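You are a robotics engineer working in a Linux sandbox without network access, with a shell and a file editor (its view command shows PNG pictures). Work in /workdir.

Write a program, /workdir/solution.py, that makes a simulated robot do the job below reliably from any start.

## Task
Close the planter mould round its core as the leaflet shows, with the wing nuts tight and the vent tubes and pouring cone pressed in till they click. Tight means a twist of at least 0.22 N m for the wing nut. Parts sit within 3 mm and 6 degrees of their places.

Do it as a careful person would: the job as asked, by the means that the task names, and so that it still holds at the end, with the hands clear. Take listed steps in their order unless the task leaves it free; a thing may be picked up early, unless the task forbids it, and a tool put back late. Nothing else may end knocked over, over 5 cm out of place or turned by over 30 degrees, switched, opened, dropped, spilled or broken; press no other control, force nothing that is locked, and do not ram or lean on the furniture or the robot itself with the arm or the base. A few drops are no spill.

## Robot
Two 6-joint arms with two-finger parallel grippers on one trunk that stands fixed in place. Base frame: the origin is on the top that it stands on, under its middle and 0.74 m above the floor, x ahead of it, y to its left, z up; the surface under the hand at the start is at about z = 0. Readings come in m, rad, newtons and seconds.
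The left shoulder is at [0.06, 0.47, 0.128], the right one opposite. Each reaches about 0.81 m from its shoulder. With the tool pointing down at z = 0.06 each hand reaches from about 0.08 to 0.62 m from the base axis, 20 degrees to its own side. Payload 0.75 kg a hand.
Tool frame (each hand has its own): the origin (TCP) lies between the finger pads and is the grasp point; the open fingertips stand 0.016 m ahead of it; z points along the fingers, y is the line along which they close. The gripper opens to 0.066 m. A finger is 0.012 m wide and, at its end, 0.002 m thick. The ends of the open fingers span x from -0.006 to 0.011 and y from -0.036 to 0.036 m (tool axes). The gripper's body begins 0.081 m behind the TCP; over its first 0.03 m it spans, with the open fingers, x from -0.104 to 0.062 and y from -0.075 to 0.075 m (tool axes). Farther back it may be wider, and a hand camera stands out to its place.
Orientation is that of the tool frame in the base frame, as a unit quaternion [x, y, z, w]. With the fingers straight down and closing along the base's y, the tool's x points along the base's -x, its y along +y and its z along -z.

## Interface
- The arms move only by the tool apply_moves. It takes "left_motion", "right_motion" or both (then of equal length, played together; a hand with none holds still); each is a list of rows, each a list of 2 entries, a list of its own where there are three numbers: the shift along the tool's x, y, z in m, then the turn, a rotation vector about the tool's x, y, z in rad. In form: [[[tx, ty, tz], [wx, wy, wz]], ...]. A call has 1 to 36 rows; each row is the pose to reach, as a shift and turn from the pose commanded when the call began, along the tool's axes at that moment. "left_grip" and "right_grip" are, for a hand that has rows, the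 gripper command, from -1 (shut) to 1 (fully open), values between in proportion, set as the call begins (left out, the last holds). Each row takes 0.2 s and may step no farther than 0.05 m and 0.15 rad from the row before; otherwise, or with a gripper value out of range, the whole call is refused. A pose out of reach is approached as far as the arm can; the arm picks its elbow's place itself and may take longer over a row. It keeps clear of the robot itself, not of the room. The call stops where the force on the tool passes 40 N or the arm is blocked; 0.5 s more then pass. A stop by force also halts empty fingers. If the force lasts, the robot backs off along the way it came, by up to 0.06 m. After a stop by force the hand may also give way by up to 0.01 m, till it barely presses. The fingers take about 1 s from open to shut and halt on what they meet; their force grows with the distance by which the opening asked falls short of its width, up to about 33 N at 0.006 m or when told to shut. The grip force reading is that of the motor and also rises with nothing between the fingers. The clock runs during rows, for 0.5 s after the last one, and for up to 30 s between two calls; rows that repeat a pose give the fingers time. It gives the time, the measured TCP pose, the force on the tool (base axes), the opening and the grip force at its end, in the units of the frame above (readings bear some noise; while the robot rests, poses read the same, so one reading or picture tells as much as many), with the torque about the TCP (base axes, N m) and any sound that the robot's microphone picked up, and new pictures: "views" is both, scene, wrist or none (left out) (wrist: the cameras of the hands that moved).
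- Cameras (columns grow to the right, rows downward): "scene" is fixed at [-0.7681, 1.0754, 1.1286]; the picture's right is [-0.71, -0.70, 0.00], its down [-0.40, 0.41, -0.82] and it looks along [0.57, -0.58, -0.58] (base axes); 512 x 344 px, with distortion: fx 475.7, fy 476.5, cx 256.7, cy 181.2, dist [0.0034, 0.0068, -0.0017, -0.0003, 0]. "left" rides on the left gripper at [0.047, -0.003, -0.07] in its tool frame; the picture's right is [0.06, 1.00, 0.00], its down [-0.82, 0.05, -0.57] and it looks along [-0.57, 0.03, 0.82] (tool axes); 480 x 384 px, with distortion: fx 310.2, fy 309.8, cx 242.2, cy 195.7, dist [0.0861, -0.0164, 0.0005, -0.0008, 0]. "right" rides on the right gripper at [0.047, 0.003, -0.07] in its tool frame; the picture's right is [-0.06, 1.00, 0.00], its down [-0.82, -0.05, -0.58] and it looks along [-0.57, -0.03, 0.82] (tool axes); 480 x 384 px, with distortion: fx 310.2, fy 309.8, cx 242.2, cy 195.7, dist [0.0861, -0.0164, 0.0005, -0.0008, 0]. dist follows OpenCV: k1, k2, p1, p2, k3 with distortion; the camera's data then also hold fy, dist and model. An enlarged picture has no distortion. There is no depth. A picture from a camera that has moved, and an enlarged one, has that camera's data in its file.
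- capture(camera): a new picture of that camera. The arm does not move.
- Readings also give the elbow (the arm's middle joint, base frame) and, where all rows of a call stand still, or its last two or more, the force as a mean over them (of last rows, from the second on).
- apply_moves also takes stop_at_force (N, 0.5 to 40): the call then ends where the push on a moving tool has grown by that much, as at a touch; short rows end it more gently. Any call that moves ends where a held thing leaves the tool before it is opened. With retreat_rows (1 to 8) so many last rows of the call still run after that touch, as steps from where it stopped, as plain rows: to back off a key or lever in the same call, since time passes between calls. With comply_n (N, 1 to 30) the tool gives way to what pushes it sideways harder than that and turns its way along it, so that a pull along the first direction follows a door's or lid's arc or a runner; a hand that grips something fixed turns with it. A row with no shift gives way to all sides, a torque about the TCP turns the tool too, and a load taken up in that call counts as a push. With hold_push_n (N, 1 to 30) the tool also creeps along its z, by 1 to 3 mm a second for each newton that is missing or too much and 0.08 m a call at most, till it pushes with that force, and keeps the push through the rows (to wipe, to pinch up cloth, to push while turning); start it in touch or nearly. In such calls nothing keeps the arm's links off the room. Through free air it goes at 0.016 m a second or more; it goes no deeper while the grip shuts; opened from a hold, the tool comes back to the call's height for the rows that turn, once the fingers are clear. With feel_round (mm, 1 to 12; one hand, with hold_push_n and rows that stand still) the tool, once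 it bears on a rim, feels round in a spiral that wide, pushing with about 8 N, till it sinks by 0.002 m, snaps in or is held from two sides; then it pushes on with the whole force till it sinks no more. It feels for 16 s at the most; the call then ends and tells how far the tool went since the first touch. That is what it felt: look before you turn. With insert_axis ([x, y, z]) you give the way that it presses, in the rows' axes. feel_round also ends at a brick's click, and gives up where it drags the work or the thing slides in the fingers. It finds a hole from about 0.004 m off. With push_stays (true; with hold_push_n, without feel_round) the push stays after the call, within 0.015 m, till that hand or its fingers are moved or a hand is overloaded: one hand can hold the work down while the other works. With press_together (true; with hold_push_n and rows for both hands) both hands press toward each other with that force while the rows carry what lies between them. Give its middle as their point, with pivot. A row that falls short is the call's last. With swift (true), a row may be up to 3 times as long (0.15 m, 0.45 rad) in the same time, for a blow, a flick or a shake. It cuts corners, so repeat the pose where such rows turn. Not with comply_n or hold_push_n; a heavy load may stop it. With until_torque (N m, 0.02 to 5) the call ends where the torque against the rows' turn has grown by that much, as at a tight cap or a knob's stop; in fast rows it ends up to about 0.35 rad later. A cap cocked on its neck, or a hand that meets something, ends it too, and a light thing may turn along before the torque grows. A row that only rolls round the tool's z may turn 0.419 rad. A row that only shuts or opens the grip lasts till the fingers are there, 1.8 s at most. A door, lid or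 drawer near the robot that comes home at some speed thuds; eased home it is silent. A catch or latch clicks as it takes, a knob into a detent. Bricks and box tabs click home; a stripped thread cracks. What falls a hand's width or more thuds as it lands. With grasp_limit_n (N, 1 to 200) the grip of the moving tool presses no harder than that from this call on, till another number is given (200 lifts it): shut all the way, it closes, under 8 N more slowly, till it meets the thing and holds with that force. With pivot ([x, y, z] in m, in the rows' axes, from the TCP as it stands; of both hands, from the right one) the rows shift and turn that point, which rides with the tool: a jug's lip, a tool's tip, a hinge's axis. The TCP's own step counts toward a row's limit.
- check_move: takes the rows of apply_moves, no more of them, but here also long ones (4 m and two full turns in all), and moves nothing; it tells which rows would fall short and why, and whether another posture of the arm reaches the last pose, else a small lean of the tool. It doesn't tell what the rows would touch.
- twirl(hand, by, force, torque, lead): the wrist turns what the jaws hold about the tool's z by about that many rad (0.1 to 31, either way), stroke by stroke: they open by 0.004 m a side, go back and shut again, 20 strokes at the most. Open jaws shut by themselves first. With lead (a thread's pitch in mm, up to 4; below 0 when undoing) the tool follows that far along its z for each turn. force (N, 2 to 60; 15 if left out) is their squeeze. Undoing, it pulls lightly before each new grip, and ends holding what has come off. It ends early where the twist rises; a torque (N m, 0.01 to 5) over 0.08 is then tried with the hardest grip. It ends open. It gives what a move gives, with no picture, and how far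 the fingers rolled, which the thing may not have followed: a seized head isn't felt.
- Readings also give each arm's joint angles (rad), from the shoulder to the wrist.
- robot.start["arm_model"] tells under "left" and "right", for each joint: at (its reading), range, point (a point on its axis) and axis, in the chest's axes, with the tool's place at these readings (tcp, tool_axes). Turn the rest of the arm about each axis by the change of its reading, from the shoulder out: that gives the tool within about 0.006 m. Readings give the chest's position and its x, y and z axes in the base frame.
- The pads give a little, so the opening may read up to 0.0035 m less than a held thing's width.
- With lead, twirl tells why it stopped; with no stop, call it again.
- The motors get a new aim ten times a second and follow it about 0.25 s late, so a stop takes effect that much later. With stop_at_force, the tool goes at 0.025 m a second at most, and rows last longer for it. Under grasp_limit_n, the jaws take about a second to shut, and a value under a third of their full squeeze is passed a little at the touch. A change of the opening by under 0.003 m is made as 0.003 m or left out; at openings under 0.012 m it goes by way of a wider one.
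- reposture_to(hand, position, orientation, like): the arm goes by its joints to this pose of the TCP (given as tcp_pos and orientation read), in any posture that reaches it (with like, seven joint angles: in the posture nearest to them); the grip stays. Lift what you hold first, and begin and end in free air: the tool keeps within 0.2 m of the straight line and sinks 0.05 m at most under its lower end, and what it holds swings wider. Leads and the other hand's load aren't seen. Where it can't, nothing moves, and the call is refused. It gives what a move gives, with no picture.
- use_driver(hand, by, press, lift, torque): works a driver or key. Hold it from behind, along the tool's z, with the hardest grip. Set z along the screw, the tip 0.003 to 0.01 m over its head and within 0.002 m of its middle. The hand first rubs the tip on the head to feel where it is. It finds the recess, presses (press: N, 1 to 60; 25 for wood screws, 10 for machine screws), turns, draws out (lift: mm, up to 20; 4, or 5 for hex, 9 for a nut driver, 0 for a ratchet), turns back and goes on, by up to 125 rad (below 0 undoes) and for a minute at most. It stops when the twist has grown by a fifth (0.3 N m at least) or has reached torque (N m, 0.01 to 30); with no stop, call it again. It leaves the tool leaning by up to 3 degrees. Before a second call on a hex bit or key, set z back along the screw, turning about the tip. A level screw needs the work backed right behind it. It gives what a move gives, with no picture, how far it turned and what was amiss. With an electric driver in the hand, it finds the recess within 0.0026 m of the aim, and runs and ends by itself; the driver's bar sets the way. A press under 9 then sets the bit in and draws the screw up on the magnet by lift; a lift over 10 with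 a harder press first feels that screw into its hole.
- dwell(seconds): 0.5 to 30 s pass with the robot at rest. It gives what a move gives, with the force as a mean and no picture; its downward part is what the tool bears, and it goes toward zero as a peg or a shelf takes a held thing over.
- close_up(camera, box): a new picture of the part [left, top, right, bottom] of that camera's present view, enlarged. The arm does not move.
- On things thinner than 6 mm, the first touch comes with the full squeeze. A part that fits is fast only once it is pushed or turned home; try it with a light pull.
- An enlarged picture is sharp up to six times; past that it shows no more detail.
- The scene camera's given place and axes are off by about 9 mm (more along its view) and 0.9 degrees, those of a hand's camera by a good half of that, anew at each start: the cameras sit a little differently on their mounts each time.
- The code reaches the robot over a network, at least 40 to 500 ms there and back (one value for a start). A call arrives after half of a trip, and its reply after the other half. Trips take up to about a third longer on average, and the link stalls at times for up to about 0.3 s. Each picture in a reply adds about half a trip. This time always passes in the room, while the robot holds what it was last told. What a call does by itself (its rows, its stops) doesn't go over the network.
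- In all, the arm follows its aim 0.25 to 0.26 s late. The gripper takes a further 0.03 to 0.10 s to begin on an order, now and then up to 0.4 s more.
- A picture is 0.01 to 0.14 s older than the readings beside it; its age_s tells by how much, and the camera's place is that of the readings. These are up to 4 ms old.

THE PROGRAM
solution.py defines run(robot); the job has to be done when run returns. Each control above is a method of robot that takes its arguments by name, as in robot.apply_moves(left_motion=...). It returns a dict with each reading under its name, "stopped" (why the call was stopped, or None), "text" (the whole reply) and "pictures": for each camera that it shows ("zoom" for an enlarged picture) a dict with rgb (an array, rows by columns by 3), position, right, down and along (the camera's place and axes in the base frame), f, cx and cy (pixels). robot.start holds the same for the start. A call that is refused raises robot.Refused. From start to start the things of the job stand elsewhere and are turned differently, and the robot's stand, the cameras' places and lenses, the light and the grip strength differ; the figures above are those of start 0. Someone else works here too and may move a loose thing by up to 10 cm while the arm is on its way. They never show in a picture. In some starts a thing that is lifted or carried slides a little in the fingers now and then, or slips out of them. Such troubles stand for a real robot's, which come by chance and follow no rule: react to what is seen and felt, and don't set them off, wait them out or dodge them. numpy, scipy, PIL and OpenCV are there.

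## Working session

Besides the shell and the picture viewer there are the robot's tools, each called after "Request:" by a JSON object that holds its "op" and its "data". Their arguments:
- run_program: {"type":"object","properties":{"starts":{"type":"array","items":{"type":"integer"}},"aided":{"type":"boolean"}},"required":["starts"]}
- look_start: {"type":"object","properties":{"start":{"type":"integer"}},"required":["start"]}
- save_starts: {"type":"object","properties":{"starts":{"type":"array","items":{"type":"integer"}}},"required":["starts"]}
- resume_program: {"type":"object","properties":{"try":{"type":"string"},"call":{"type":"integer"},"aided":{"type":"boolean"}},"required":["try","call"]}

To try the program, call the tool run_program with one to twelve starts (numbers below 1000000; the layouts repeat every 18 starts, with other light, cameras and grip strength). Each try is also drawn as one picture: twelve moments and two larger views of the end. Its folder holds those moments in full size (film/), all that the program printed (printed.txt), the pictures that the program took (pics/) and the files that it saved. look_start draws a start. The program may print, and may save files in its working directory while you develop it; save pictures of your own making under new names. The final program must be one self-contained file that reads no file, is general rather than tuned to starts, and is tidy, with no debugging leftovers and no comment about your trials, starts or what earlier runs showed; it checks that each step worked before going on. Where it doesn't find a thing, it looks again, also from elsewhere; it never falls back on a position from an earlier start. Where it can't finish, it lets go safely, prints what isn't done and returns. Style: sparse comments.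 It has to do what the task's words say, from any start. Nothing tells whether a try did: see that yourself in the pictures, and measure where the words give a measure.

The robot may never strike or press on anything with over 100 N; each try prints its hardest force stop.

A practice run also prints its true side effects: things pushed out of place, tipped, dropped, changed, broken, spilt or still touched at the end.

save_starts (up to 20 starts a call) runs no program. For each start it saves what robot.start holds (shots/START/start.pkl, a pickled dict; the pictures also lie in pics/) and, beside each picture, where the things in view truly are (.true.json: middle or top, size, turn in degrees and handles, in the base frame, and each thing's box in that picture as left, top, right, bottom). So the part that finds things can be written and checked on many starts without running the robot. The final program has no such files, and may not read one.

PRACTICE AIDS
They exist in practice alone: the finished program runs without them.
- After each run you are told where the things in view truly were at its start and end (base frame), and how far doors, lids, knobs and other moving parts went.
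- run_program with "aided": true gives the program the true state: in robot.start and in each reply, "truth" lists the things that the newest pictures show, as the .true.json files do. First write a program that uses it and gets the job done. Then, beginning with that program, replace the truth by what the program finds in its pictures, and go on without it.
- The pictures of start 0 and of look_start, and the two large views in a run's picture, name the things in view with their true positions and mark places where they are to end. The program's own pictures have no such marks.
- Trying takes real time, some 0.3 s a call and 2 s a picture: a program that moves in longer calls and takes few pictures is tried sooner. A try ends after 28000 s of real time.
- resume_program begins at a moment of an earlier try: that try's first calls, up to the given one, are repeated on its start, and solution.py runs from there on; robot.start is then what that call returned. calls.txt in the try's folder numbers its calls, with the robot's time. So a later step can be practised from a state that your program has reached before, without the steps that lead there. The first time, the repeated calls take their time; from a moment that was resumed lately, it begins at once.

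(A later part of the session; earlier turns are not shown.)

Request:
{"op": "run_program", "data": {"starts": [72,78,82,84,85,89,73,74,75,76,77,79], "aided": false}}

```text
start 72: the program ran to its end; ended at 1855 s after 886 calls; force stops 0; side effects: none; picture: runs/049_start72/film.png
truly, at the start (base frame, m): mould plate middle [0.176, 0.083, 0.063], turned 97.0 degrees; mould core middle [0.387, 0.102, 0.035], turned -165.0 degrees; mould quarter middle [0.243, 0.255, 0.045], turned -94.0 degrees; flange clip middle [0.27, 0.445, 0.047], turned 102.0 degrees; mould quarter middle [0.389, 0.212, 0.045], turned -67.0 degrees; flange clip middle [0.321, 0.456, 0.047], turned 102.0 degrees; mould quarter middle [0.065, 0.297, 0.045], turned 167.0 degrees; flange clip middle [0.372, 0.467, 0.047], turned 102.0 degrees; mould quarter middle [0.402, 0.336, 0.045], turned -165.0 degrees; flange clip middle [0.423, 0.478, 0.047], turned 102.0 degrees; mould lid middle [0.17, -0.159, 0.015], turned -101.0 degrees; vent tube middle [0.209, -0.327, 0.007], turned 79.0 degrees; wing nut middle [0.284, -0.429, 0.009], turned -66.0 degrees; vent tube middle [0.409, -0.416, 0.007], turned 123.0 degrees; wing nut middle [0.459, -0.168, 0.009], turned -155.0 degrees; vent tube middle [0.172, -0.299, 0.007], turned -30.0 degrees
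truly, at the end (base frame, m): mould plate middle [0.175, 0.084, 0.063], turned 96.0 degrees; mould core middle [0.175, 0.084, 0.058], turned 172.0 degrees; mould quarter middle [0.222, 0.046, 0.063], turned -39.0 degrees; flange clip middle [0.094, 0.076, 0.06], turned -174.0 degrees; mould quarter middle [0.137, 0.037, 0.063], turned -129.0 degrees; flange clip middle [0.166, 0.166, 0.06], turned 95.0 degrees; mould quarter middle [0.128, 0.122, 0.063], turned 141.0 degrees; flange clip middle [0.184, 0.002, 0.06], turned -84.0 degrees; mould quarter middle [0.213, 0.131, 0.063], turned 51.0 degrees; flange clip middle [0.257, 0.093, 0.06], turned 6.0 degrees; mould lid middle [0.174, 0.083, 0.123], turned -84.0 degrees; wing nut middle [0.248, 0.025, 0.128], turned 159.0 degrees; vent tube middle [0.17, 0.125, 0.134], turned 93.0 degrees; wing nut middle [0.116, 0.011, 0.128], turned 141.0 degrees; vent tube middle [0.179, 0.04, 0.134], turned -72.0 degrees; wing nut middle [0.102, 0.143, 0.128], turned 15.0 degrees
Setback with the wing nut: a wing nut went missing.
Setback with the wing nut: a wing nut went missing.
Setback with the wing nut: a wing nut went missing.
The mould is closed.

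start 78: the program ran to its end; ended at 1931 s after 863 calls; force stops 0; side effects: none; picture: runs/049_start78/film.png
truly, at the start (base frame, m): mould plate middle [0.246, 0.035, 0.063], turned 85.0 degrees; mould core middle [0.447, 0.062, 0.035], turned 159.0 degrees; mould quarter middle [0.224, 0.216, 0.045], turned 111.0 degrees; flange clip middle [0.228, 0.383, 0.047], turned 94.0 degrees; mould quarter middle [0.247, 0.481, 0.045], turned 92.0 degrees; flange clip middle [0.28, 0.386, 0.047], turned 94.0 degrees; mould quarter middle [0.438, 0.163, 0.045], turned 99.0 degrees; flange clip middle [0.331, 0.389, 0.047], turned 94.0 degrees; mould quarter middle [0.412, 0.265, 0.045], turned 74.0 degrees; flange clip middle [0.383, 0.393, 0.047], turned 94.0 degrees; mould lid middle [0.256, -0.195, 0.015], turned -104.0 degrees; wing nut middle [0.123, -0.346, 0.009], turned -131.0 degrees; vent tube middle [0.433, -0.473, 0.007], turned 14.0 degrees; wing nut middle [0.178, -0.386, 0.009], turned 96.0 degrees; vent tube middle [0.418, -0.043, 0.007], turned 131.0 degrees; wing nut middle [0.249, -0.443, 0.009], turned 34.0 degrees
truly, at the end (base frame, m): mould plate middle [0.246, 0.035, 0.063], turned 85.0 degrees; mould core middle [0.246, 0.035, 0.058], turned 122.0 degrees; mould quarter middle [0.207, 0.082, 0.063], turned 129.0 degrees; flange clip middle [0.328, 0.028, 0.06], turned -6.0 degrees; mould quarter middle [0.199, -0.003, 0.063], turned -140.0 degrees; flange clip middle [0.254, 0.118, 0.06], turned 85.0 degrees; mould quarter middle [0.285, -0.011, 0.063], turned -51.0 degrees; flange clip middle [0.238, -0.046, 0.06], turned -95.0 degrees; mould quarter middle [0.293, 0.075, 0.063], turned 40.0 degrees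; flange clip middle [0.163, 0.044, 0.06], turned 174.0 degrees; mould lid middle [0.246, 0.037, 0.123], turned -95.0 degrees; wing nut middle [0.174, -0.025, 0.128], turned 85.0 degrees; vent tube middle [0.204, 0.041, 0.134], turned -91.0 degrees; wing nut middle [0.306, -0.037, 0.128], turned 62.0 degrees; vent tube middle [0.25, 0.079, 0.134], turned 96.0 degrees; wing nut middle [0.319, 0.095, 0.128], turned -93.0 degrees
Setback with the wing nut: the fingers did not close on a wing nut.
Setback with the wing nut: a wing nut went missing.
The mould is closed.

start 82: the program ran to its end; ended at 1100 s after 593 calls; force stops 0; side effects: none; picture: runs/049_start82/film.png
truly, at the start (base frame, m): mould plate middle [0.303, 0.091, 0.063], turned -93.0 degrees; mould core middle [0.498, 0.085, 0.035], turned -90.0 degrees; mould quarter middle [0.251, 0.281, 0.045], turned 157.0 degrees; flange clip middle [0.283, 0.417, 0.047], turned 120.0 degrees; mould quarter middle [0.106, 0.153, 0.045], turned -5.0 degrees; flange clip middle [0.328, 0.442, 0.047], turned 120.0 degrees; mould quarter middle [0.426, 0.257, 0.045], turned 99.0 degrees; flange clip middle [0.374, 0.468, 0.047], turned 120.0 degrees; mould quarter middle [0.604, 0.383, 0.045], turned 38.0 degrees; flange clip middle [0.419, 0.494, 0.047], turned 120.0 degrees; mould lid middle [0.13, -0.148, 0.015], turned -99.0 degrees; wing nut middle [0.295, -0.305, 0.009], turned 105.0 degrees; vent tube middle [0.512, -0.213, 0.007], turned 160.0 degrees; wing nut middle [0.211, -0.473, 0.009], turned 106.0 degrees; vent tube middle [0.266, -0.383, 0.007], turned -124.0 degrees; wing nut middle [0.606, -0.218, 0.009], turned -54.0 degrees
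truly, at the end (base frame, m): mould plate middle [0.303, 0.091, 0.063], turned -93.0 degrees; mould core middle [0.302, 0.09, 0.058], turned -125.0 degrees; mould quarter middle [0.262, 0.136, 0.063], turned 132.0 degrees; flange clip middle [0.307, 0.173, 0.06], turned 87.0 degrees; mould quarter middle [0.348, 0.131, 0.063], turned 42.0 degrees; flange clip middle [0.298, 0.008, 0.06], turned -93.0 degrees; mould quarter middle [0.258, 0.05, 0.063], turned -138.0 degrees; flange clip middle [0.22, 0.094, 0.06], turned 177.0 degrees; mould quarter middle [0.343, 0.045, 0.063], turned -48.0 degrees; mould lid middle [0.303, 0.09, 0.123], turned -93.0 degrees; wing nut middle [0.372, 0.154, 0.128], turned 176.0 degrees; vent tube middle [0.512, -0.213, 0.007], turned 160.0 degrees; wing nut middle [0.365, 0.021, 0.128], turned 134.0 degrees; vent tube middle [0.266, -0.383, 0.007], turned -124.0 degrees; wing nut middle [0.646, -0.206, 0.012], turned 120.0 degrees; wing nut middle [0.233, 0.028, 0.128], turned 76.0 degrees
Setback with the wing nut: the fingers did not close on a wing nut.
Setback with the wing nut: there is no way to have a closer look.
Setback with the wing nut: there is no way to have a closer look.
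Setback with the wing nut: there is no way to have a closer look.
Setback with the wing nut: there is no way to have a closer look.
Setback with the wing nut: there is no way to have a closer look.
Setback with the wing nut: there is no way to have a closer look.
Setback with the wing nut: there is no way to have a closer look.
Setback with the wing nut: there is no way to have a closer look.
Setback with the wing nut: there is no way to have a closer look.
Setback with the wing nut: there is no way to have a closer look.
Setback with the wing nut: there is no way to have a closer look.
Setback with the wing nut: there is no way to have a closer look.
Setback with the wing nut: there is no way to have a closer look.
Stopped: there is no way to have a closer look.
Not done: 1 x wing nut, 4 x vent tube, 1 x pouring cone.

start 84: the program ran to its end; ended at 1698 s after 792 calls; force stops 0; side effects: none; picture: runs/049_start84/film.png
truly, at the start (base frame, m): mould plate middle [0.237, 0.136, 0.063], turned -52.0 degrees; mould core middle [0.5, 0.088, 0.035], turned 88.0 degrees; mould quarter middle [0.368, 0.572, 0.045], turned 74.0 degrees; flange clip middle [0.252, 0.443, 0.047], turned 90.0 degrees; mould quarter middle [0.375, 0.355, 0.045], turned 55.0 degrees; flange clip middle [0.304, 0.443, 0.047], turned 90.0 degrees; mould quarter middle [0.447, 0.217, 0.045], turned 163.0 degrees; flange clip middle [0.356, 0.443, 0.047], turned 90.0 degrees; mould quarter middle [0.492, 0.428, 0.045], turned -15.0 degrees; flange clip middle [0.408, 0.443, 0.047], turned 90.0 degrees; mould lid middle [0.281, -0.194, 0.015], turned -80.0 degrees; wing nut middle [0.054, -0.146, 0.009], turned -72.0 degrees; vent tube middle [0.486, -0.196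, 0.007], turned -27.0 degrees; wing nut middle [0.132, -0.245, 0.009], turned 26.0 degrees; vent tube middle [0.349, -0.448, 0.007], turned 71.0 degrees; wing nut middle [0.459, -0.024, 0.009], turned 119.0 degrees
truly, at the end (base frame, m): mould plate middle [0.237, 0.136, 0.063], turned -52.0 degrees; mould core middle [0.237, 0.136, 0.058], turned 33.0 degrees; mould quarter middle [0.23, 0.076, 0.063], turned -97.0 degrees; flange clip middle [0.173, 0.085, 0.06], turned -142.0 degrees; mould quarter middle [0.244, 0.197, 0.063], turned 82.0 degrees; flange clip middle [0.289, 0.072, 0.06], turned -49.0 degrees; mould quarter middle [0.177, 0.143, 0.063], turned 174.0 degrees; flange clip middle [0.185, 0.201, 0.06], turned 129.0 degrees; mould quarter middle [0.297, 0.129, 0.063], turned -7.0 degrees; flange clip middle [0.302, 0.187, 0.06], turned 38.0 degrees; mould lid middle [0.238, 0.137, 0.123], turned -142.0 degrees; wing nut middle [0.248, 0.229, 0.128], turned 178.0 degrees; vent tube middle [0.272, 0.163, 0.134], turned 23.0 degrees; wing nut middle [0.331, 0.125, 0.128], turned 135.0 degrees; vent tube middle [0.265, 0.103, 0.134], turned -11.0 degrees; wing nut middle [0.144, 0.147, 0.128], turned 20.0 degrees
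The mould is closed.

start 85: the program ran to its end; ended at 1322 s after 610 calls; force stops 1, the hardest at 40 N; side effects: none; picture: runs/049_start85/film.png
truly, at the start (base frame, m): mould plate middle [0.384, 0.026, 0.063], turned -102.0 degrees; mould core middle [0.57, 0.276, 0.035], turned -109.0 degrees; mould quarter middle [0.276, 0.221, 0.045], turned -95.0 degrees; flange clip middle [0.272, 0.391, 0.047], turned 115.0 degrees; mould quarter middle [0.149, 0.135, 0.045], turned -152.0 degrees; flange clip middle [0.319, 0.413, 0.047], turned 115.0 degrees; mould quarter middle [0.415, 0.213, 0.045], turned 87.0 degrees; flange clip middle [0.366, 0.434, 0.047], turned 115.0 degrees; mould quarter middle [0.432, 0.293, 0.045], turned 87.0 degrees; flange clip middle [0.414, 0.456, 0.047], turned 115.0 degrees; mould lid middle [0.27, -0.217, 0.015], turned -90.0 degrees; wing nut middle [0.349, -0.442, 0.009], turned 0.0 degrees; vent tube middle [0.377, -0.158, 0.007], turned -99.0 degrees; wing nut middle [0.086, -0.323, 0.009], turned 142.0 degrees; vent tube middle [0.476, -0.252, 0.007], turned 109.0 degrees; wing nut middle [0.506, -0.378, 0.009], turned -122.0 degrees
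truly, at the end (base frame, m): mould plate middle [0.381, 0.028, 0.063], turned -98.0 degrees; mould core middle [0.381, 0.028, 0.058], turned -146.0 degrees; mould quarter middle [0.43, 0.064, 0.063], turned 37.0 degrees; flange clip middle [0.299, 0.04, 0.06], turned 171.0 degrees; mould quarter middle [0.417, -0.021, 0.063], turned -53.0 degrees; flange clip middle [0.462, 0.015, 0.06], turned -9.0 degrees; mould quarter middle [0.345, 0.077, 0.063], turned 127.0 degrees; flange clip middle [0.368, -0.055, 0.06], turned -100.0 degrees; mould quarter middle [0.332, -0.009, 0.063], turned -144.0 degrees; flange clip middle [0.393, 0.11, 0.06], turned 79.0 degrees; mould lid middle [0.381, 0.029, 0.123], turned -8.0 degrees; wing nut middle [0.531, 0.044, 0.007], turned -70.0 degrees; vent tube middle [0.377, -0.158, 0.007], turned -99.0 degrees; wing nut middle [0.325, 0.103, 0.128], turned 77.0 degrees; vent tube middle [0.476, -0.252, 0.007], turned 109.0 degrees; wing nut middle [0.305, -0.028, 0.128], turned 81.0 degrees
Setback with the wing nut: the mould was not where it had been.
Setback with the wing nut: a wing nut went missing.
Setback with the wing nut: the mould was not where it had been.
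Setback with the wing nut: there is no way to have a closer look.
Setback with the wing nut: there is no way to have a closer look.
Setback with the wing nut: there is no way to have a closer look.
Setback with the wing nut: there is no way to have a closer look.
Setback with the wing nut: there is no way to have a closer look.
Setback with the wing nut: there is no way to have a closer look.
Setback with the wing nut: there is no way to have a closer look.
Setback with the wing nut: there is no way to have a closer look.
Setback with the wing nut: there is no way to have a closer look.
Setback with the wing nut: there is no way to have a closer look.
Setback with the wing nut: there is no way to have a closer look.
Stopped: there is no way to have a closer look.
Not done: 1 x wing nut, 4 x vent tube, 1 x pouring cone.

start 89: the program ran to its end; ended at 1742 s after 832 calls; force stops 0; side effects: none; picture: runs/049_start89/film.png
truly, at the start (base frame, m): mould plate middle [0.249, 0.049, 0.063], turned -86.0 degrees; mould core middle [0.44, -0.029, 0.035], turned 115.0 degrees; mould quarter middle [0.175, 0.257, 0.045], turned -83.0 degrees; flange clip middle [0.214, 0.448, 0.047], turned 110.0 degrees; mould quarter middle [0.25, 0.345, 0.045], turned 84.0 degrees; flange clip middle [0.263, 0.466, 0.047], turned 110.0 degrees; mould quarter middle [0.334, 0.221, 0.045], turned 106.0 degrees; flange clip middle [0.312, 0.484, 0.047], turned 110.0 degrees; mould quarter middle [0.494, 0.393, 0.045], turned 121.0 degrees; flange clip middle [0.361, 0.501, 0.047], turned 110.0 degrees; mould lid middle [0.232, -0.164, 0.015], turned -96.0 degrees; wing nut middle [0.025, -0.147, 0.009], turned -84.0 degrees; vent tube middle [0.266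, -0.375, 0.007], turned 27.0 degrees; wing nut middle [0.237, -0.304, 0.009], turned 100.0 degrees; vent tube middle [0.194, -0.319, 0.007], turned 74.0 degrees; vent tube middle [0.478, 0.059, 0.007], turned -93.0 degrees
truly, at the end (base frame, m): mould plate middle [0.249, 0.049, 0.063], turned -86.0 degrees; mould core middle [0.249, 0.049, 0.058], turned 146.0 degrees; mould quarter middle [0.209, 0.003, 0.063], turned -130.0 degrees; flange clip middle [0.256, -0.032, 0.06], turned -85.0 degrees; mould quarter middle [0.295, 0.01, 0.063], turned -41.0 degrees; flange clip middle [0.167, 0.043, 0.06], turned -175.0 degrees; mould quarter middle [0.289, 0.095, 0.063], turned 50.0 degrees; flange clip middle [0.243, 0.131, 0.06], turned 94.0 degrees; mould quarter middle [0.203, 0.089, 0.063], turned 139.0 degrees; flange clip middle [0.331, 0.056, 0.06], turned 4.0 degrees; mould lid middle [0.249, 0.049, 0.123], turned -86.0 degrees; wing nut middle [0.32, -0.012, 0.128], turned -167.0 degrees; vent tube middle [0.246, 0.092, 0.134], turned 64.0 degrees; wing nut middle [0.188, -0.022, 0.128], turned 81.0 degrees; vent tube middle [0.253, 0.006, 0.134], turned -105.0 degrees; wing nut middle [0.178, 0.11, 0.128], turned 113.0 degrees
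The mould is closed.

start 73: the program ran to its end; ended at 1668 s after 831 calls; force stops 0; side effects: none; picture: runs/049_start73/film.png
truly, at the start (base frame, m): mould plate middle [0.242, 0.019, 0.063], turned 102.0 degrees; mould core middle [0.424, 0.058, 0.035], turned -76.0 degrees; mould quarter middle [0.267, 0.222, 0.045], turned -24.0 degrees; flange clip middle [0.207, 0.401, 0.047], turned 98.0 degrees; mould quarter middle [0.076, 0.243, 0.045], turned -103.0 degrees; flange clip middle [0.259, 0.408, 0.047], turned 98.0 degrees; mould quarter middle [0.433, 0.203, 0.045], turned -92.0 degrees; flange clip middle [0.31, 0.415, 0.047], turned 98.0 degrees; mould quarter middle [0.436, 0.32, 0.045], turned 73.0 degrees; flange clip middle [0.362, 0.422, 0.047], turned 98.0 degrees; mould lid middle [0.07, -0.258, 0.015], turned 31.0 degrees; wing nut middle [0.552, -0.318, 0.009], turned 46.0 degrees; vent tube middle [0.279, -0.153, 0.007], turned 175.0 degrees; wing nut middle [0.325, -0.543, 0.009], turned -160.0 degrees; wing nut middle [0.255, -0.311, 0.009], turned -29.0 degrees; vent tube middle [0.321, -0.286, 0.007], turned -153.0 degrees
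truly, at the end (base frame, m): mould plate middle [0.242, 0.019, 0.063], turned 101.0 degrees; mould core middle [0.241, 0.019, 0.058], turned -96.0 degrees; mould quarter middle [0.208, -0.032, 0.063], turned -124.0 degrees; flange clip middle [0.258, -0.063, 0.06], turned -78.0 degrees; mould quarter middle [0.292, -0.015, 0.063], turned -33.0 degrees; flange clip middle [0.161, 0.003, 0.06], turned -167.0 degrees; mould quarter middle [0.191, 0.053, 0.063], turned 146.0 degrees; flange clip middle [0.225, 0.1, 0.06], turned 101.0 degrees; mould quarter middle [0.276, 0.07, 0.063], turned 57.0 degrees; flange clip middle [0.323, 0.035, 0.06], turned 7.0 degrees; mould lid middle [0.242, 0.019, 0.123], turned 101.0 degrees; wing nut middle [0.294, 0.097, 0.128], turned -97.0 degrees; vent tube middle [0.233, 0.061, 0.134], turned 170.0 degrees; wing nut middle [0.32, -0.033, 0.128], turned -165.0 degrees; vent tube middle [0.284, 0.027, 0.134], turned -68.0 degrees; wing nut middle [0.163, 0.071, 0.128], turned 18.0 degrees
The mould is closed.

start 74: the program ran to its end; ended at 2644 s after 1103 calls; force stops 0; side effects: none; picture: runs/049_start74/film.png
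truly, at the start (base frame, m): mould plate middle [0.287, 0.007, 0.063], turned 180.0 degrees; mould core middle [0.461, -0.077, 0.035], turned 121.0 degrees; mould quarter middle [0.381, 0.21, 0.045], turned -9.0 degrees; flange clip middle [0.229, 0.402, 0.047], turned 105.0 degrees; mould quarter middle [0.591, 0.389, 0.045], turned 169.0 degrees; flange clip middle [0.279, 0.415, 0.047], turned 105.0 degrees; mould quarter middle [0.101, 0.143, 0.045], turned -170.0 degrees; flange clip middle [0.329, 0.429, 0.047], turned 105.0 degrees; mould quarter middle [0.271, 0.214, 0.045], turned 42.0 degrees; flange clip middle [0.379, 0.442, 0.047], turned 105.0 degrees; mould lid middle [0.286, -0.197, 0.015], turned -88.0 degrees; wing nut middle [0.099, -0.267, 0.009], turned 35.0 degrees; vent tube middle [0.494, 0.031, 0.006], turned -87.0 degrees; wing nut middle [0.341, -0.316, 0.009], turned 101.0 degrees; vent tube middle [0.163, -0.224, 0.007], turned 97.0 degrees; wing nut middle [0.338, -0.377, 0.009], turned 58.0 degrees
truly, at the end (base frame, m): mould plate middle [0.287, 0.007, 0.063], turned -180.0 degrees; mould core middle [0.287, 0.008, 0.058], turned 151.0 degrees; mould quarter middle [0.33, -0.035, 0.063], turned -45.0 degrees; flange clip middle [0.287, -0.076, 0.06], turned -89.0 degrees; mould quarter middle [0.244, -0.036, 0.063], turned -136.0 degrees; flange clip middle [0.287, 0.09, 0.06], turned 90.0 degrees; mould quarter middle [0.331, 0.05, 0.063], turned 45.0 degrees; flange clip middle [0.205, 0.008, 0.06], turned 179.0 degrees; mould quarter middle [0.245, 0.051, 0.063], turned 135.0 degrees; flange clip middle [0.37, 0.007, 0.06], turned 0.0 degrees; mould lid middle [0.289, 0.007, 0.123], turned -90.0 degrees; wing nut middle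 [0.221, 0.074, 0.128], turned 5.0 degrees; vent tube middle [0.246, 0.007, 0.134], turned 158.0 degrees; wing nut middle [0.354, 0.074, 0.128], turned 161.0 degrees; vent tube middle [0.289, 0.05, 0.134], turned 94.0 degrees; wing nut middle [0.221, -0.059, 0.128], turned 76.0 degrees
Setback with the wing nut: a wing nut went missing.
Setback with the wing nut: a wing nut went missing.
Setback with the wing nut: a wing nut lies where it cannot be taken.
Setback with the wing nut: a wing nut went missing.
Setback with the vent tube: the vent tube did not go in.
Setback with the vent tube: the vent tube did not go in.
The mould is closed.

start 75: the program ran to its end; ended at 1972 s after 927 calls; force stops 0; side effects: none; picture: runs/049_start75/film.png
truly, at the start (base frame, m): mould plate middle [0.285, 0.02, 0.063], turned 167.0 degrees; mould core middle [0.47, -0.034, 0.035], turned -32.0 degrees; mould quarter middle [0.231, 0.221, 0.045], turned -58.0 degrees; flange clip middle [0.253, 0.387, 0.047], turned 95.0 degrees; mould quarter middle [0.022, 0.331, 0.045], turned 49.0 degrees; mould quarter middle [0.408, 0.23, 0.045], turned -45.0 degrees; mould quarter middle [0.597, 0.331, 0.045], turned -50.0 degrees; flange clip middle [0.408, 0.401, 0.047], turned 95.0 degrees; mould lid middle [0.152, -0.24, 0.015], turned 31.0 degrees; wing nut middle [0.51, -0.267, 0.009], turned -19.0 degrees; vent tube middle [0.332, -0.348, 0.007], turned 136.0 degrees; wing nut middle [0.327, -0.148, 0.009], turned -91.0 degrees; vent tube middle [0.309, -0.265, 0.007], turned -132.0 degrees; wing nut middle [0.517, -0.102, 0.009], turned 174.0 degrees; vent tube middle [0.354, -0.427, 0.007], turned -93.0 degrees; wing nut middle [0.2, -0.397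, 0.009], turned 60.0 degrees
truly, at the end (base frame, m): mould plate middle [0.285, 0.02, 0.063], turned 167.0 degrees; mould core middle [0.285, 0.02, 0.058], turned 12.0 degrees; mould quarter middle [0.318, -0.032, 0.063], turned -58.0 degrees; flange clip middle [0.267, -0.061, 0.06], turned -102.0 degrees; mould quarter middle [0.234, -0.013, 0.063], turned -148.0 degrees; flange clip middle [0.366, 0.001, 0.06], turned -14.0 degrees; mould quarter middle [0.253, 0.071, 0.063], turned 122.0 degrees; flange clip middle [0.204, 0.038, 0.06], turned 167.0 degrees; mould quarter middle [0.337, 0.052, 0.063], turned 33.0 degrees; flange clip middle [0.304, 0.1, 0.06], turned 78.0 degrees; mould lid middle [0.286, 0.02, 0.123], turned 78.0 degrees; wing nut middle [0.336, -0.06, 0.128], turned 154.0 degrees; vent tube middle [0.277, -0.022, 0.134], turned -106.0 degrees; wing nut middle [0.365, 0.07, 0.128], turned -95.0 degrees; vent tube middle [0.244, 0.029, 0.134], turned -145.0 degrees; wing nut middle [0.235, 0.099, 0.128], turned 15.0 degrees
Setback with the vent tube: a vent tube went missing.
The mould is closed.

start 76: the program ran to its end; ended at 1556 s after 780 calls; force stops 0; side effects: none; picture: runs/049_start76/film.png
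truly, at the start (base frame, m): mould plate middle [0.213, 0.003, 0.063], turned -65.0 degrees; mould core middle [0.446, 0.121, 0.035], turned 13.0 degrees; mould quarter middle [0.299, 0.276, 0.045], turned -113.0 degrees; flange clip middle [0.334, 0.433, 0.047], turned 73.0 degrees; mould quarter middle [0.107, 0.262, 0.045], turned -21.0 degrees; mould quarter middle [0.464, 0.21, 0.045], turned 80.0 degrees; flange clip middle [0.433, 0.403, 0.047], turned 73.0 degrees; mould quarter middle [0.493, 0.298, 0.045], turned -97.0 degrees; flange clip middle [0.483, 0.389, 0.047], turned 73.0 degrees; mould lid middle [0.293, -0.244, 0.015], turned -91.0 degrees; wing nut middle [0.595, -0.357, 0.009], turned 173.0 degrees; vent tube middle [0.46, -0.215, 0.007], turned -95.0 degrees; wing nut middle [0.531, -0.371, 0.009], turned 1.0 degrees; vent tube middle [0.475, 0.063, 0.007], turned -33.0 degrees; wing nut middle [0.199, -0.519, 0.009], turned 123.0 degrees; vent tube middle [0.506, -0.201, 0.007], turned -170.0 degrees
truly, at the end (base frame, m): mould plate middle [0.212, 0.003, 0.063], turned -65.0 degrees; mould core middle [0.212, 0.002, 0.058], turned 7.0 degrees; mould quarter middle [0.155, 0.024, 0.063], turned 159.0 degrees; flange clip middle [0.137, -0.031, 0.06], turned -155.0 degrees; mould quarter middle [0.191, -0.054, 0.063], turned -110.0 degrees; flange clip middle [0.247, -0.071, 0.06], turned -65.0 degrees; mould quarter middle [0.234, 0.06, 0.063], turned 70.0 degrees; flange clip middle [0.179, 0.078, 0.06], turned 115.0 degrees; mould quarter middle [0.27, -0.018, 0.063], turned -21.0 degrees; flange clip middle [0.288, 0.038, 0.06], turned 25.0 degrees; mould lid middle [0.211, 0.003, 0.123], turned -65.0 degrees; wing nut middle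 [0.301, -0.03, 0.128], turned -168.0 degrees; vent tube middle [0.172, -0.015, 0.134], turned -110.0 degrees; wing nut middle [0.18, -0.085, 0.128], turned 61.0 degrees; vent tube middle [0.193, 0.042, 0.134], turned 160.0 degrees; wing nut middle [0.124, 0.035, 0.128], turned 154.0 degrees
The mould is closed.

start 77: the program ran to its end; ended at 1980 s after 862 calls; force stops 0; side effects: none; picture: runs/049_start77/film.png
truly, at the start (base frame, m): mould plate middle [0.253, 0.092, 0.063], turned 86.0 degrees; mould core middle [0.485, 0.042, 0.035], turned 180.0 degrees; mould quarter middle [0.054, 0.166, 0.045], turned -43.0 degrees; flange clip middle [0.223, 0.494, 0.047], turned 72.0 degrees; mould quarter middle [0.171, 0.293, 0.045], turned 14.0 degrees; flange clip middle [0.272, 0.478, 0.047], turned 72.0 degrees; mould quarter middle [0.358, 0.291, 0.045], turned -173.0 degrees; flange clip middle [0.322, 0.462, 0.047], turned 72.0 degrees; mould quarter middle [0.451, 0.276, 0.045], turned -151.0 degrees; flange clip middle [0.371, 0.446, 0.047], turned 72.0 degrees; mould lid middle [0.137, -0.138, 0.015], turned -9.0 degrees; wing nut middle [0.196, -0.449, 0.009], turned -44.0 degrees; vent tube middle [0.457, -0.377, 0.007], turned -109.0 degrees; wing nut middle [0.07, -0.342, 0.009], turned 80.0 degrees; vent tube middle [0.493, -0.02, 0.007], turned -32.0 degrees; wing nut middle [0.601, -0.271, 0.009], turned 122.0 degrees
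truly, at the end (base frame, m): mould plate middle [0.252, 0.092, 0.063], turned 86.0 degrees; mould core middle [0.252, 0.092, 0.058], turned -159.0 degrees; mould quarter middle [0.291, 0.045, 0.063], turned -49.0 degrees; flange clip middle [0.246, 0.008, 0.06], turned -94.0 degrees; mould quarter middle [0.299, 0.131, 0.063], turned 41.0 degrees; flange clip middle [0.17, 0.097, 0.06], turned 178.0 degrees; mould quarter middle [0.212, 0.138, 0.063], turned 131.0 degrees; flange clip middle [0.258, 0.174, 0.06], turned 86.0 degrees; mould quarter middle [0.206, 0.052, 0.063], turned -140.0 degrees; flange clip middle [0.335, 0.085, 0.06], turned -6.0 degrees; mould lid middle [0.251, 0.091, 0.123], turned -5.0 degrees; wing nut middle [0.181, 0.031, 0.128], turned 152.0 degrees; vent tube middle [0.209, 0.094, 0.134], turned -148.0 degrees; wing nut middle [0.324, 0.153, 0.128], turned -92.0 degrees; vent tube middle [0.294, 0.087, 0.134], turned -74.0 degrees; wing nut middle [0.191, 0.163, 0.128], turned 64.0 degrees
The mould is closed.

start 79: the program ran to its end; ended at 1659 s after 760 calls; force stops 0; side effects: none; picture: runs/049_start79/film.png
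truly, at the start (base frame, m): mould plate middle [0.306, 0.022, 0.063], turned -93.0 degrees; mould core middle [0.475, 0.021, 0.035], turned 66.0 degrees; mould quarter middle [0.265, 0.212, 0.045], turned 163.0 degrees; flange clip middle [0.261, 0.436, 0.047], turned 91.0 degrees; mould quarter middle [0.148, 0.206, 0.045], turned -46.0 degrees; flange clip middle [0.313, 0.437, 0.047], turned 91.0 degrees; mould quarter middle [0.383, 0.224, 0.045], turned 168.0 degrees; flange clip middle [0.365, 0.438, 0.047], turned 91.0 degrees; mould quarter middle [0.541, 0.327, 0.045], turned -71.0 degrees; flange clip middle [0.417, 0.438, 0.047], turned 91.0 degrees; mould lid middle [0.279, -0.194, 0.015], turned -80.0 degrees; wing nut middle [0.14, -0.08, 0.009], turned 119.0 degrees; vent tube middle [0.456, -0.131, 0.007], turned -80.0 degrees; wing nut middle [0.306, -0.392, 0.009], turned 147.0 degrees; vent tube middle [0.364, -0.33, 0.007], turned -149.0 degrees; wing nut middle [0.072, -0.193, 0.009], turned -135.0 degrees
truly, at the end (base frame, m): mould plate middle [0.306, 0.023, 0.063], turned -93.0 degrees; mould core middle [0.306, 0.023, 0.058], turned 37.0 degrees; mould quarter middle [0.347, -0.022, 0.063], turned -48.0 degrees; flange clip middle [0.302, -0.059, 0.06], turned -92.0 degrees; mould quarter middle [0.351, 0.064, 0.063], turned 43.0 degrees; flange clip middle [0.31, 0.105, 0.06], turned 84.0 degrees; mould quarter middle [0.265, 0.068, 0.063], turned 132.0 degrees; flange clip middle [0.389, 0.019, 0.06], turned -4.0 degrees; mould quarter middle [0.261, -0.018, 0.063], turned -137.0 degrees; flange clip middle [0.223, 0.027, 0.06], turned 179.0 degrees; mould lid middle [0.306, 0.022, 0.123], turned -92.0 degrees; wing nut middle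 [0.375, 0.086, 0.128], turned -88.0 degrees; vent tube middle [0.304, -0.021, 0.134], turned -95.0 degrees; wing nut middle [0.236, -0.041, 0.128], turned 75.0 degrees; vent tube middle [0.263, 0.024, 0.134], turned 179.0 degrees; wing nut middle [0.369, -0.047, 0.128], turned -175.0 degrees
Setback with the vent tube: a vent tube went missing.
The mould is closed.
```

```bash
cd /workdir; ls runs/049_start82 runs/049_start82/film; ls runs/049_start82/pics | tail -30 | tr '\n' ' '; echo; tail -60 runs/049_start82/calls.txt | tr '\n' ';'; echo; uptime; nproc
```

```text
runs/049_start82:
calls.txt
film
film.png
pics
printed.txt
solution.py

runs/049_start82/film:
00_0s.png
01_32s.png
02_70s.png
03_112s.png
04_168s.png
05_236s.png
06_373s.png
07_538s.png
08_706s.png
09_827s.png
10_969s.png
11_1100s.png
491_zoom.json 491_zoom.png 495_zoom.json 495_zoom.png 533_zoom.json 533_zoom.png 539_zoom.json 539_zoom.png 545_zoom.json 545_zoom.png 552_zoom.json 552_zoom.png 562_zoom.json 562_zoom.png 567_zoom.json 567_zoom.png 612_zoom.json 612_zoom.png 615_zoom.json 615_zoom.png 625_zoom.json 625_zoom.png 629_zoom.json 629_zoom.png 632_zoom.json 632_zoom.png 642_zoom.json 642_zoom.png 644_zoom.json 644_zoom.png 
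534 992.1 s apply_moves;535 994.9 s apply_moves;536 998.5 s apply_moves;537 1001.8 s apply_moves;538 1005.2 s apply_moves;539 1008.5 s apply_moves;540 1012.0 s apply_moves;541 1015.2 s apply_moves;542 1018.5 s apply_moves;543 1019.3 s apply_moves;544 1020.1 s apply_moves;545 1020.9 s apply_moves;546 1022.1 s apply_moves;547 1022.9 s apply_moves;548 1023.7 s apply_moves;549 1024.5 s apply_moves;550 1025.2 s apply_moves;551 1026.0 s apply_moves;552 1026.8 s apply_moves;553 1027.5 s apply_moves;554 1028.3 s apply_moves;555 1029.7 s apply_moves;556 1031.2 s apply_moves;557 1031.3 s close_up;558 1032.4 s reposture_to;559 1035.9 s apply_moves;560 1035.9 s close_up;561 1037.5 s apply_moves;562 1039.3 s apply_moves;563 1040.1 s apply_moves;564 1042.5 s apply_moves;565 1043.3 s apply_moves;566 1044.0 s apply_moves;567 1044.9 s apply_moves;568 1046.1 s apply_moves;569 1047.7 s apply_moves;570 1047.7 s close_up;571 1049.3 s reposture_to;572 1053.6 s apply_moves;573 1058.0 s apply_moves;574 1058.0 s close_up;575 1063.4 s apply_moves;576 1064.8 s apply_moves;577 1064.8 s close_up;578 1066.9 s apply_moves;579 1068.1 s apply_moves;580 1068.8 s apply_moves;581 1070.0 s apply_moves;582 1071.6 s apply_moves;583 1073.6 s apply_moves;584 1075.2 s apply_moves;585 1076.6 s apply_moves;586 1076.7 s close_up;587 1080.7 s apply_moves;588 1080.7 s close_up;589 1086.5 s apply_moves;590 1088.3 s apply_moves;591 1091.9 s apply_moves;592 1093.4 s apply_moves;593 1100.1 s apply_moves;
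 12:50:02 up 18:30,  0 users,  load average: 0.02, 0.03, 0.07
2
```

View /workdir/runs/049_start82/film.png

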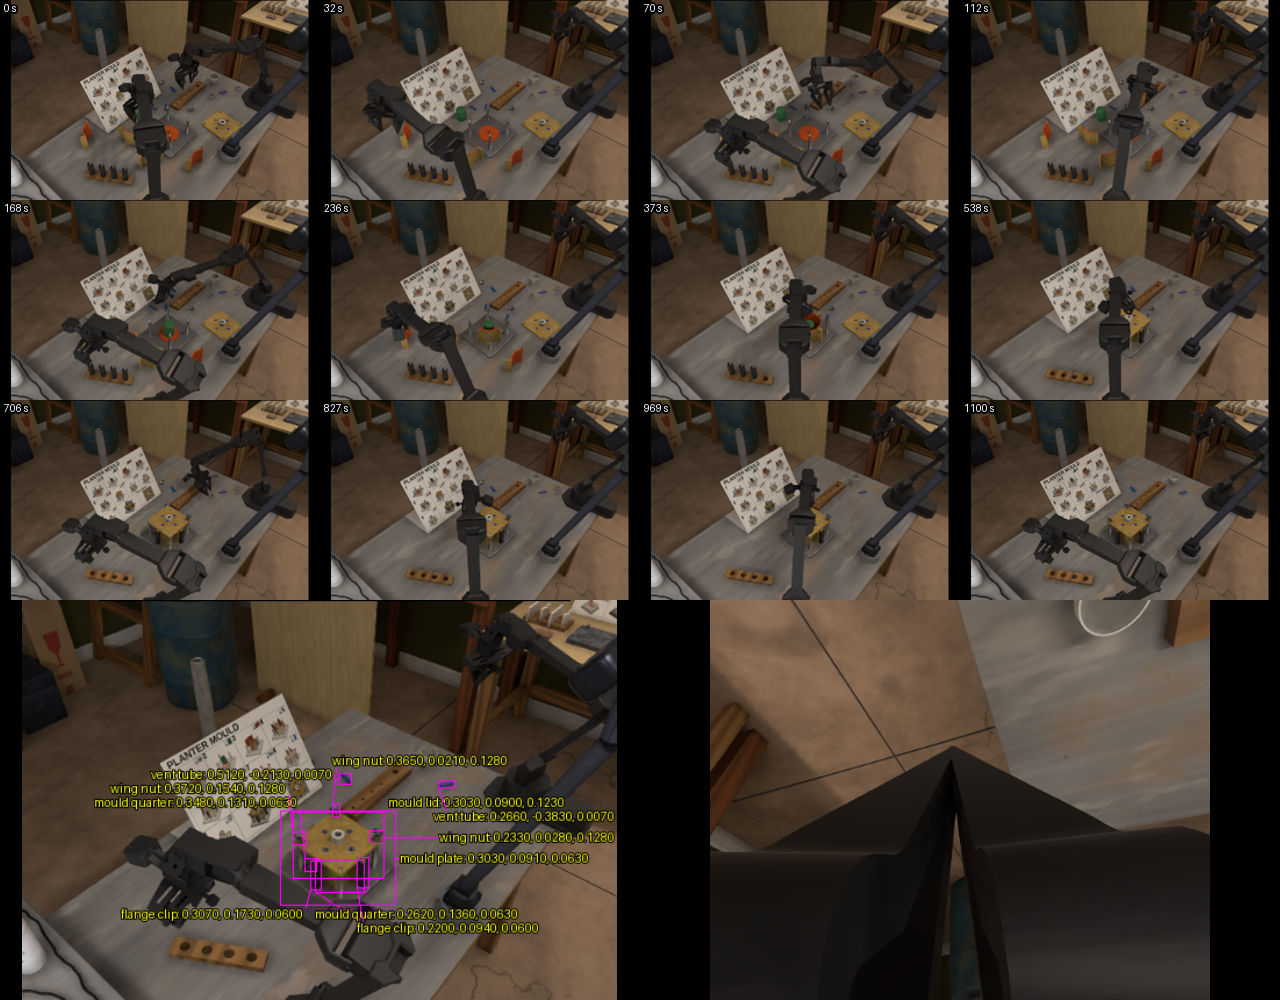

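View /workdir/runs/049_start85/film.png

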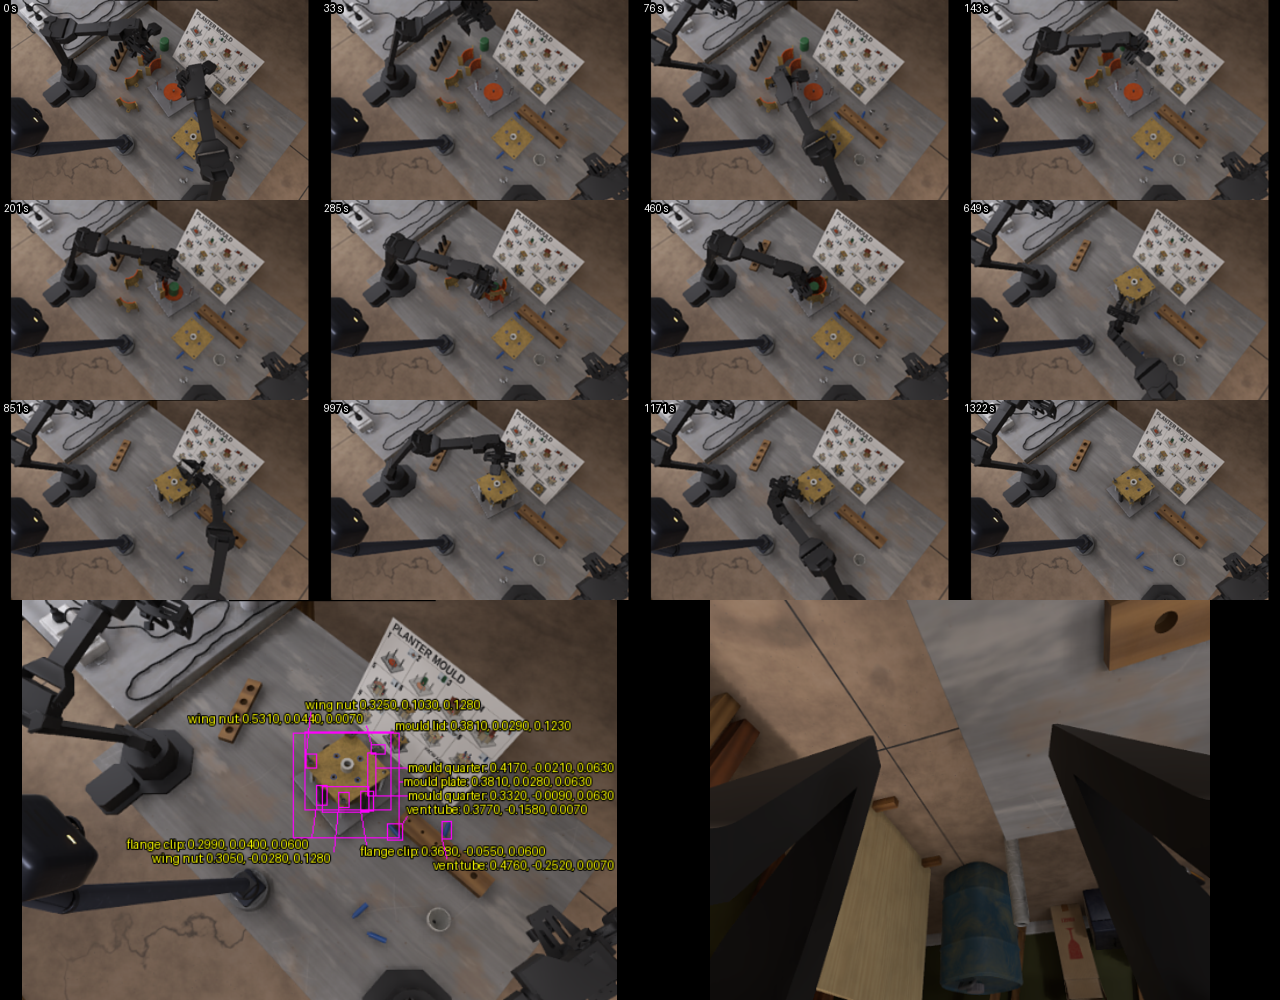

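```bash
cd /workdir; ls -l --time-style=full-iso runs/049_*/solution.py runs/049_*/film.png | awk '{print $7,$9}' | cut -c1-8,19-; cat dev/mont.py; ls runs/049_start85/pics/*.png | sed 's/.*\///' | tr '\n' ' '; echo; grep -n close_up runs/049_start85/calls.txt | awk -F: '{print $2}' | awk '{printf "%s@%s ",$1,$2}'
```

```text
00:00:00 runs/049_start72/film.png
11:28:55 runs/049_start72/solution.py
00:00:00 runs/049_start73/film.png
11:27:00 runs/049_start73/solution.py
00:00:00 runs/049_start74/film.png
11:25:23 runs/049_start74/solution.py
00:00:00 runs/049_start75/film.png
11:28:03 runs/049_start75/solution.py
00:00:00 runs/049_start76/film.png
11:25:23 runs/049_start76/solution.py
00:00:00 runs/049_start77/film.png
11:25:27 runs/049_start77/solution.py
00:00:00 runs/049_start78/film.png
11:34:03 runs/049_start78/solution.py
00:00:00 runs/049_start79/film.png
11:25:40 runs/049_start79/solution.py
00:00:00 runs/049_start82/film.png
11:27:52 runs/049_start82/solution.py
00:00:00 runs/049_start84/film.png
11:34:53 runs/049_start84/solution.py
00:00:00 runs/049_start85/film.png
11:34:14 runs/049_start85/solution.py
00:00:00 runs/049_start89/film.png
11:33:57 runs/049_start89/solution.py
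import sys,cv2,glob,numpy as np
# mont.py out cols width gain files...
out,cols,w,gain=sys.argv[1],int(sys.argv[2]),int(sys.argv[3]),float(sys.argv[4])
fs=sys.argv[5:]
ims=[]
for f in fs:
    im=cv2.imread(f); h=int(im.shape[0]*w/im.shape[1])
    im=cv2.resize(im,(w,h),interpolation=cv2.INTER_CUBIC if w>im.shape[1] else cv2.INTER_AREA)
    im=(255*(im/255.)**(1/gain)).astype(np.uint8)
    cv2.putText(im,f.split('/')[-1][:-4],(3,14),0,.5,(0,255,255),1)
    ims.append(im)
H=max(i.shape[0] for i in ims)
ims=[np.pad(i,((0,H-i.shape[0]),(0,0),(0,0))) for i in ims]
while len(ims)%cols: ims.append(np.zeros_like(ims[0]))
cv2.imwrite(out,np.vstack([np.hstack(ims[i:i+cols]) for i in range(0,len(ims),cols)]))
000_left.png 000_right.png 000_scene.png 006_scene.png 008_right.png 009_zoom.png 012_zoom.png 014_zoom.png 018_left.png 019_zoom.png 022_zoom.png 024_zoom.png 026_zoom.png 029_zoom.png 031_zoom.png 033_zoom.png 036_zoom.png 039_zoom.png 041_zoom.png 045_zoom.png 048_zoom.png 050_zoom.png 053_zoom.png 055_zoom.png 058_zoom.png 062_zoom.png 064_zoom.png 070_zoom.png 072_zoom.png 075_zoom.png 077_zoom.png 082_zoom.png 088_zoom.png 095_zoom.png 102_zoom.png 108_zoom.png 111_zoom.png 118_zoom.png 120_zoom.png 124_zoom.png 126_zoom.png 128_zoom.png 133_zoom.png 135_zoom.png 142_zoom.png 150_zoom.png 157_zoom.png 159_zoom.png 163_zoom.png 165_zoom.png 168_zoom.png 173_zoom.png 177_zoom.png 184_zoom.png 186_zoom.png 191_zoom.png 193_zoom.png 195_zoom.png 199_zoom.png 203_zoom.png 211_zoom.png 216_zoom.png 220_zoom.png 222_zoom.png 228_zoom.png 232_zoom.png 235_zoom.png 242_zoom.png 247_zoom.png 257_zoom.png 259_zoom.png 265_zoom.png 273_zoom.png 285_zoom.png 287_zoom.png 293_zoom.png 301_zoom.png 310_zoom.png 312_zoom.png 319_zoom.png 325_zoom.png 331_zoom.png 336_zoom.png 342_zoom.png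 348_zoom.png 357_zoom.png 361_zoom.png 369_zoom.png 372_zoom.png 377_zoom.png 379_zoom.png 383_zoom.png 387_zoom.png 393_zoom.png 429_zoom.png 432_zoom.png 439_zoom.png 447_zoom.png 456_zoom.png 458_zoom.png 465_zoom.png 482_zoom.png 485_zoom.png 489_zoom.png 491_zoom.png 493_zoom.png 495_zoom.png 498_zoom.png 501_zoom.png 513_zoom.png 521_zoom.png 528_zoom.png 533_zoom.png 575_zoom.png 578_zoom.png 581_zoom.png 585_zoom.png 596_zoom.png 601_zoom.png 610_zoom.png 614_zoom.png 619_zoom.png 625_zoom.png 662_zoom.png 665_zoom.png 
8@13.2 10@14.7 12@16.1 16@25.2 18@26.6 20@27.9 22@30.5 24@32.6 26@35.1 28@37.1 30@42.3 32@47.4 34@51.1 37@57.9 39@62.6 41@65.2 43@70.1 45@73.5 47@76.5 50@85.6 52@87.6 56@99.8 58@103.7 60@108.3 62@111.4 66@122.0 70@152.3 76@162.6 83@169.1 88@176.2 90@180.5 96@190.2 98@191.4 102@195.5 104@198.1 106@199.2 110@204.5 112@208.2 118@215.3 125@231.2 131@242.5 133@243.6 137@247.5 139@250.3 142@252.8 146@257.6 150@269.1 156@280.7 158@282.0 162@286.8 164@289.8 166@291.2 170@297.2 173@306.1 180@318.9 185@323.3 189@328.3 191@331.3 196@336.2 200@342.3 203@348.7 209@358.5 214@362.9 222@400.8 224@405.6 230@414.6 237@421.8 248@463.2 250@466.4 256@477.1 263@484.3 271@521.6 273@526.5 280@540.5 285@545.7 291@563.8 295@574.5 301@585.0 307@590.8 316@602.5 319@611.5 327@627.4 330@630.2 334@650.1 336@651.7 340@655.9 344@675.5 349@685.0 383@779.1 386@784.2 393@798.1 400@805.5 409@819.7 411@821.5 418@830.1 434@866.6 437@873.6 441@888.0 443@889.6 445@891.7 447@894.2 449@898.3 452@919.7 464@941.1 471@948.3 478@971.9 483@982.9 523@1105.2 525@1110.4 528@1118.6 532@1132.2 543@1144.6 548@1158.0 556@1170.8 560@1174.0 565@1195.8 571@1211.2 606@1309.2 609@1313.7 
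```

```bash
cd /workdir; P=runs/049_start85/pics; python dev/mont.py tmp/m85.png 5 330 1.3 $(for n in 432 439 447 456 458 465 482 485 489 491 493 495 498 501 513; do echo $P/${n}_zoom.png; done); sed -n 386,452p runs/049_start85/calls.txt | tr '\n' ';'; P=runs/049_start82/pics; python dev/mont.py tmp/m82.png 3 480 1.3 $(for n in 629 632 642 644; do echo $P/${n}_zoom.png; done)
```

```text
386 784.2 s close_up;387 786.2 s apply_moves;388 787.4 s apply_moves;389 789.0 s apply_moves;390 790.4 s apply_moves;391 796.3 s apply_moves;392 798.1 s apply_moves;393 798.1 s close_up;394 799.6 s apply_moves;395 800.8 s apply_moves;396 801.9 s apply_moves;397 803.1 s apply_moves;398 804.3 s apply_moves;399 805.4 s apply_moves;400 805.5 s close_up;401 806.8 s apply_moves;402 807.9 s apply_moves;403 808.8 s apply_moves;404 810.0 s apply_moves;405 811.2 s apply_moves;406 812.4 s apply_moves;407 818.9 s apply_moves;408 819.6 s reposture_to;409 819.7 s close_up;410 821.4 s apply_moves;411 821.5 s close_up;412 824.0 s apply_moves;413 825.1 s apply_moves;414 826.3 s apply_moves;415 827.5 s apply_moves;416 828.7 s apply_moves;417 830.0 s apply_moves;418 830.1 s close_up;419 831.5 s apply_moves;420 832.7 s apply_moves;421 833.9 s apply_moves;422 835.0 s apply_moves;423 836.2 s apply_moves;424 837.7 s apply_moves;425 840.3 s apply_moves;426 851.0 s apply_moves;427 851.8 s reposture_to;428 853.0 s apply_moves;429 854.5 s apply_moves;430 855.6 s apply_moves;431 857.2 s apply_moves;432 862.9 s apply_moves;433 866.5 s apply_moves;434 866.6 s close_up;435 870.5 s apply_moves;436 873.6 s apply_moves;437 873.6 s close_up;438 883.0 s apply_moves;439 886.5 s apply_moves;440 888.0 s apply_moves;441 888.0 s close_up;442 889.6 s apply_moves;443 889.6 s close_up;444 891.7 s apply_moves;445 891.7 s close_up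;446 894.2 s apply_moves;447 894.2 s close_up;448 898.3 s apply_moves;449 898.3 s close_up;450 915.8 s apply_moves;451 919.6 s apply_moves;452 919.7 s close_up;
```

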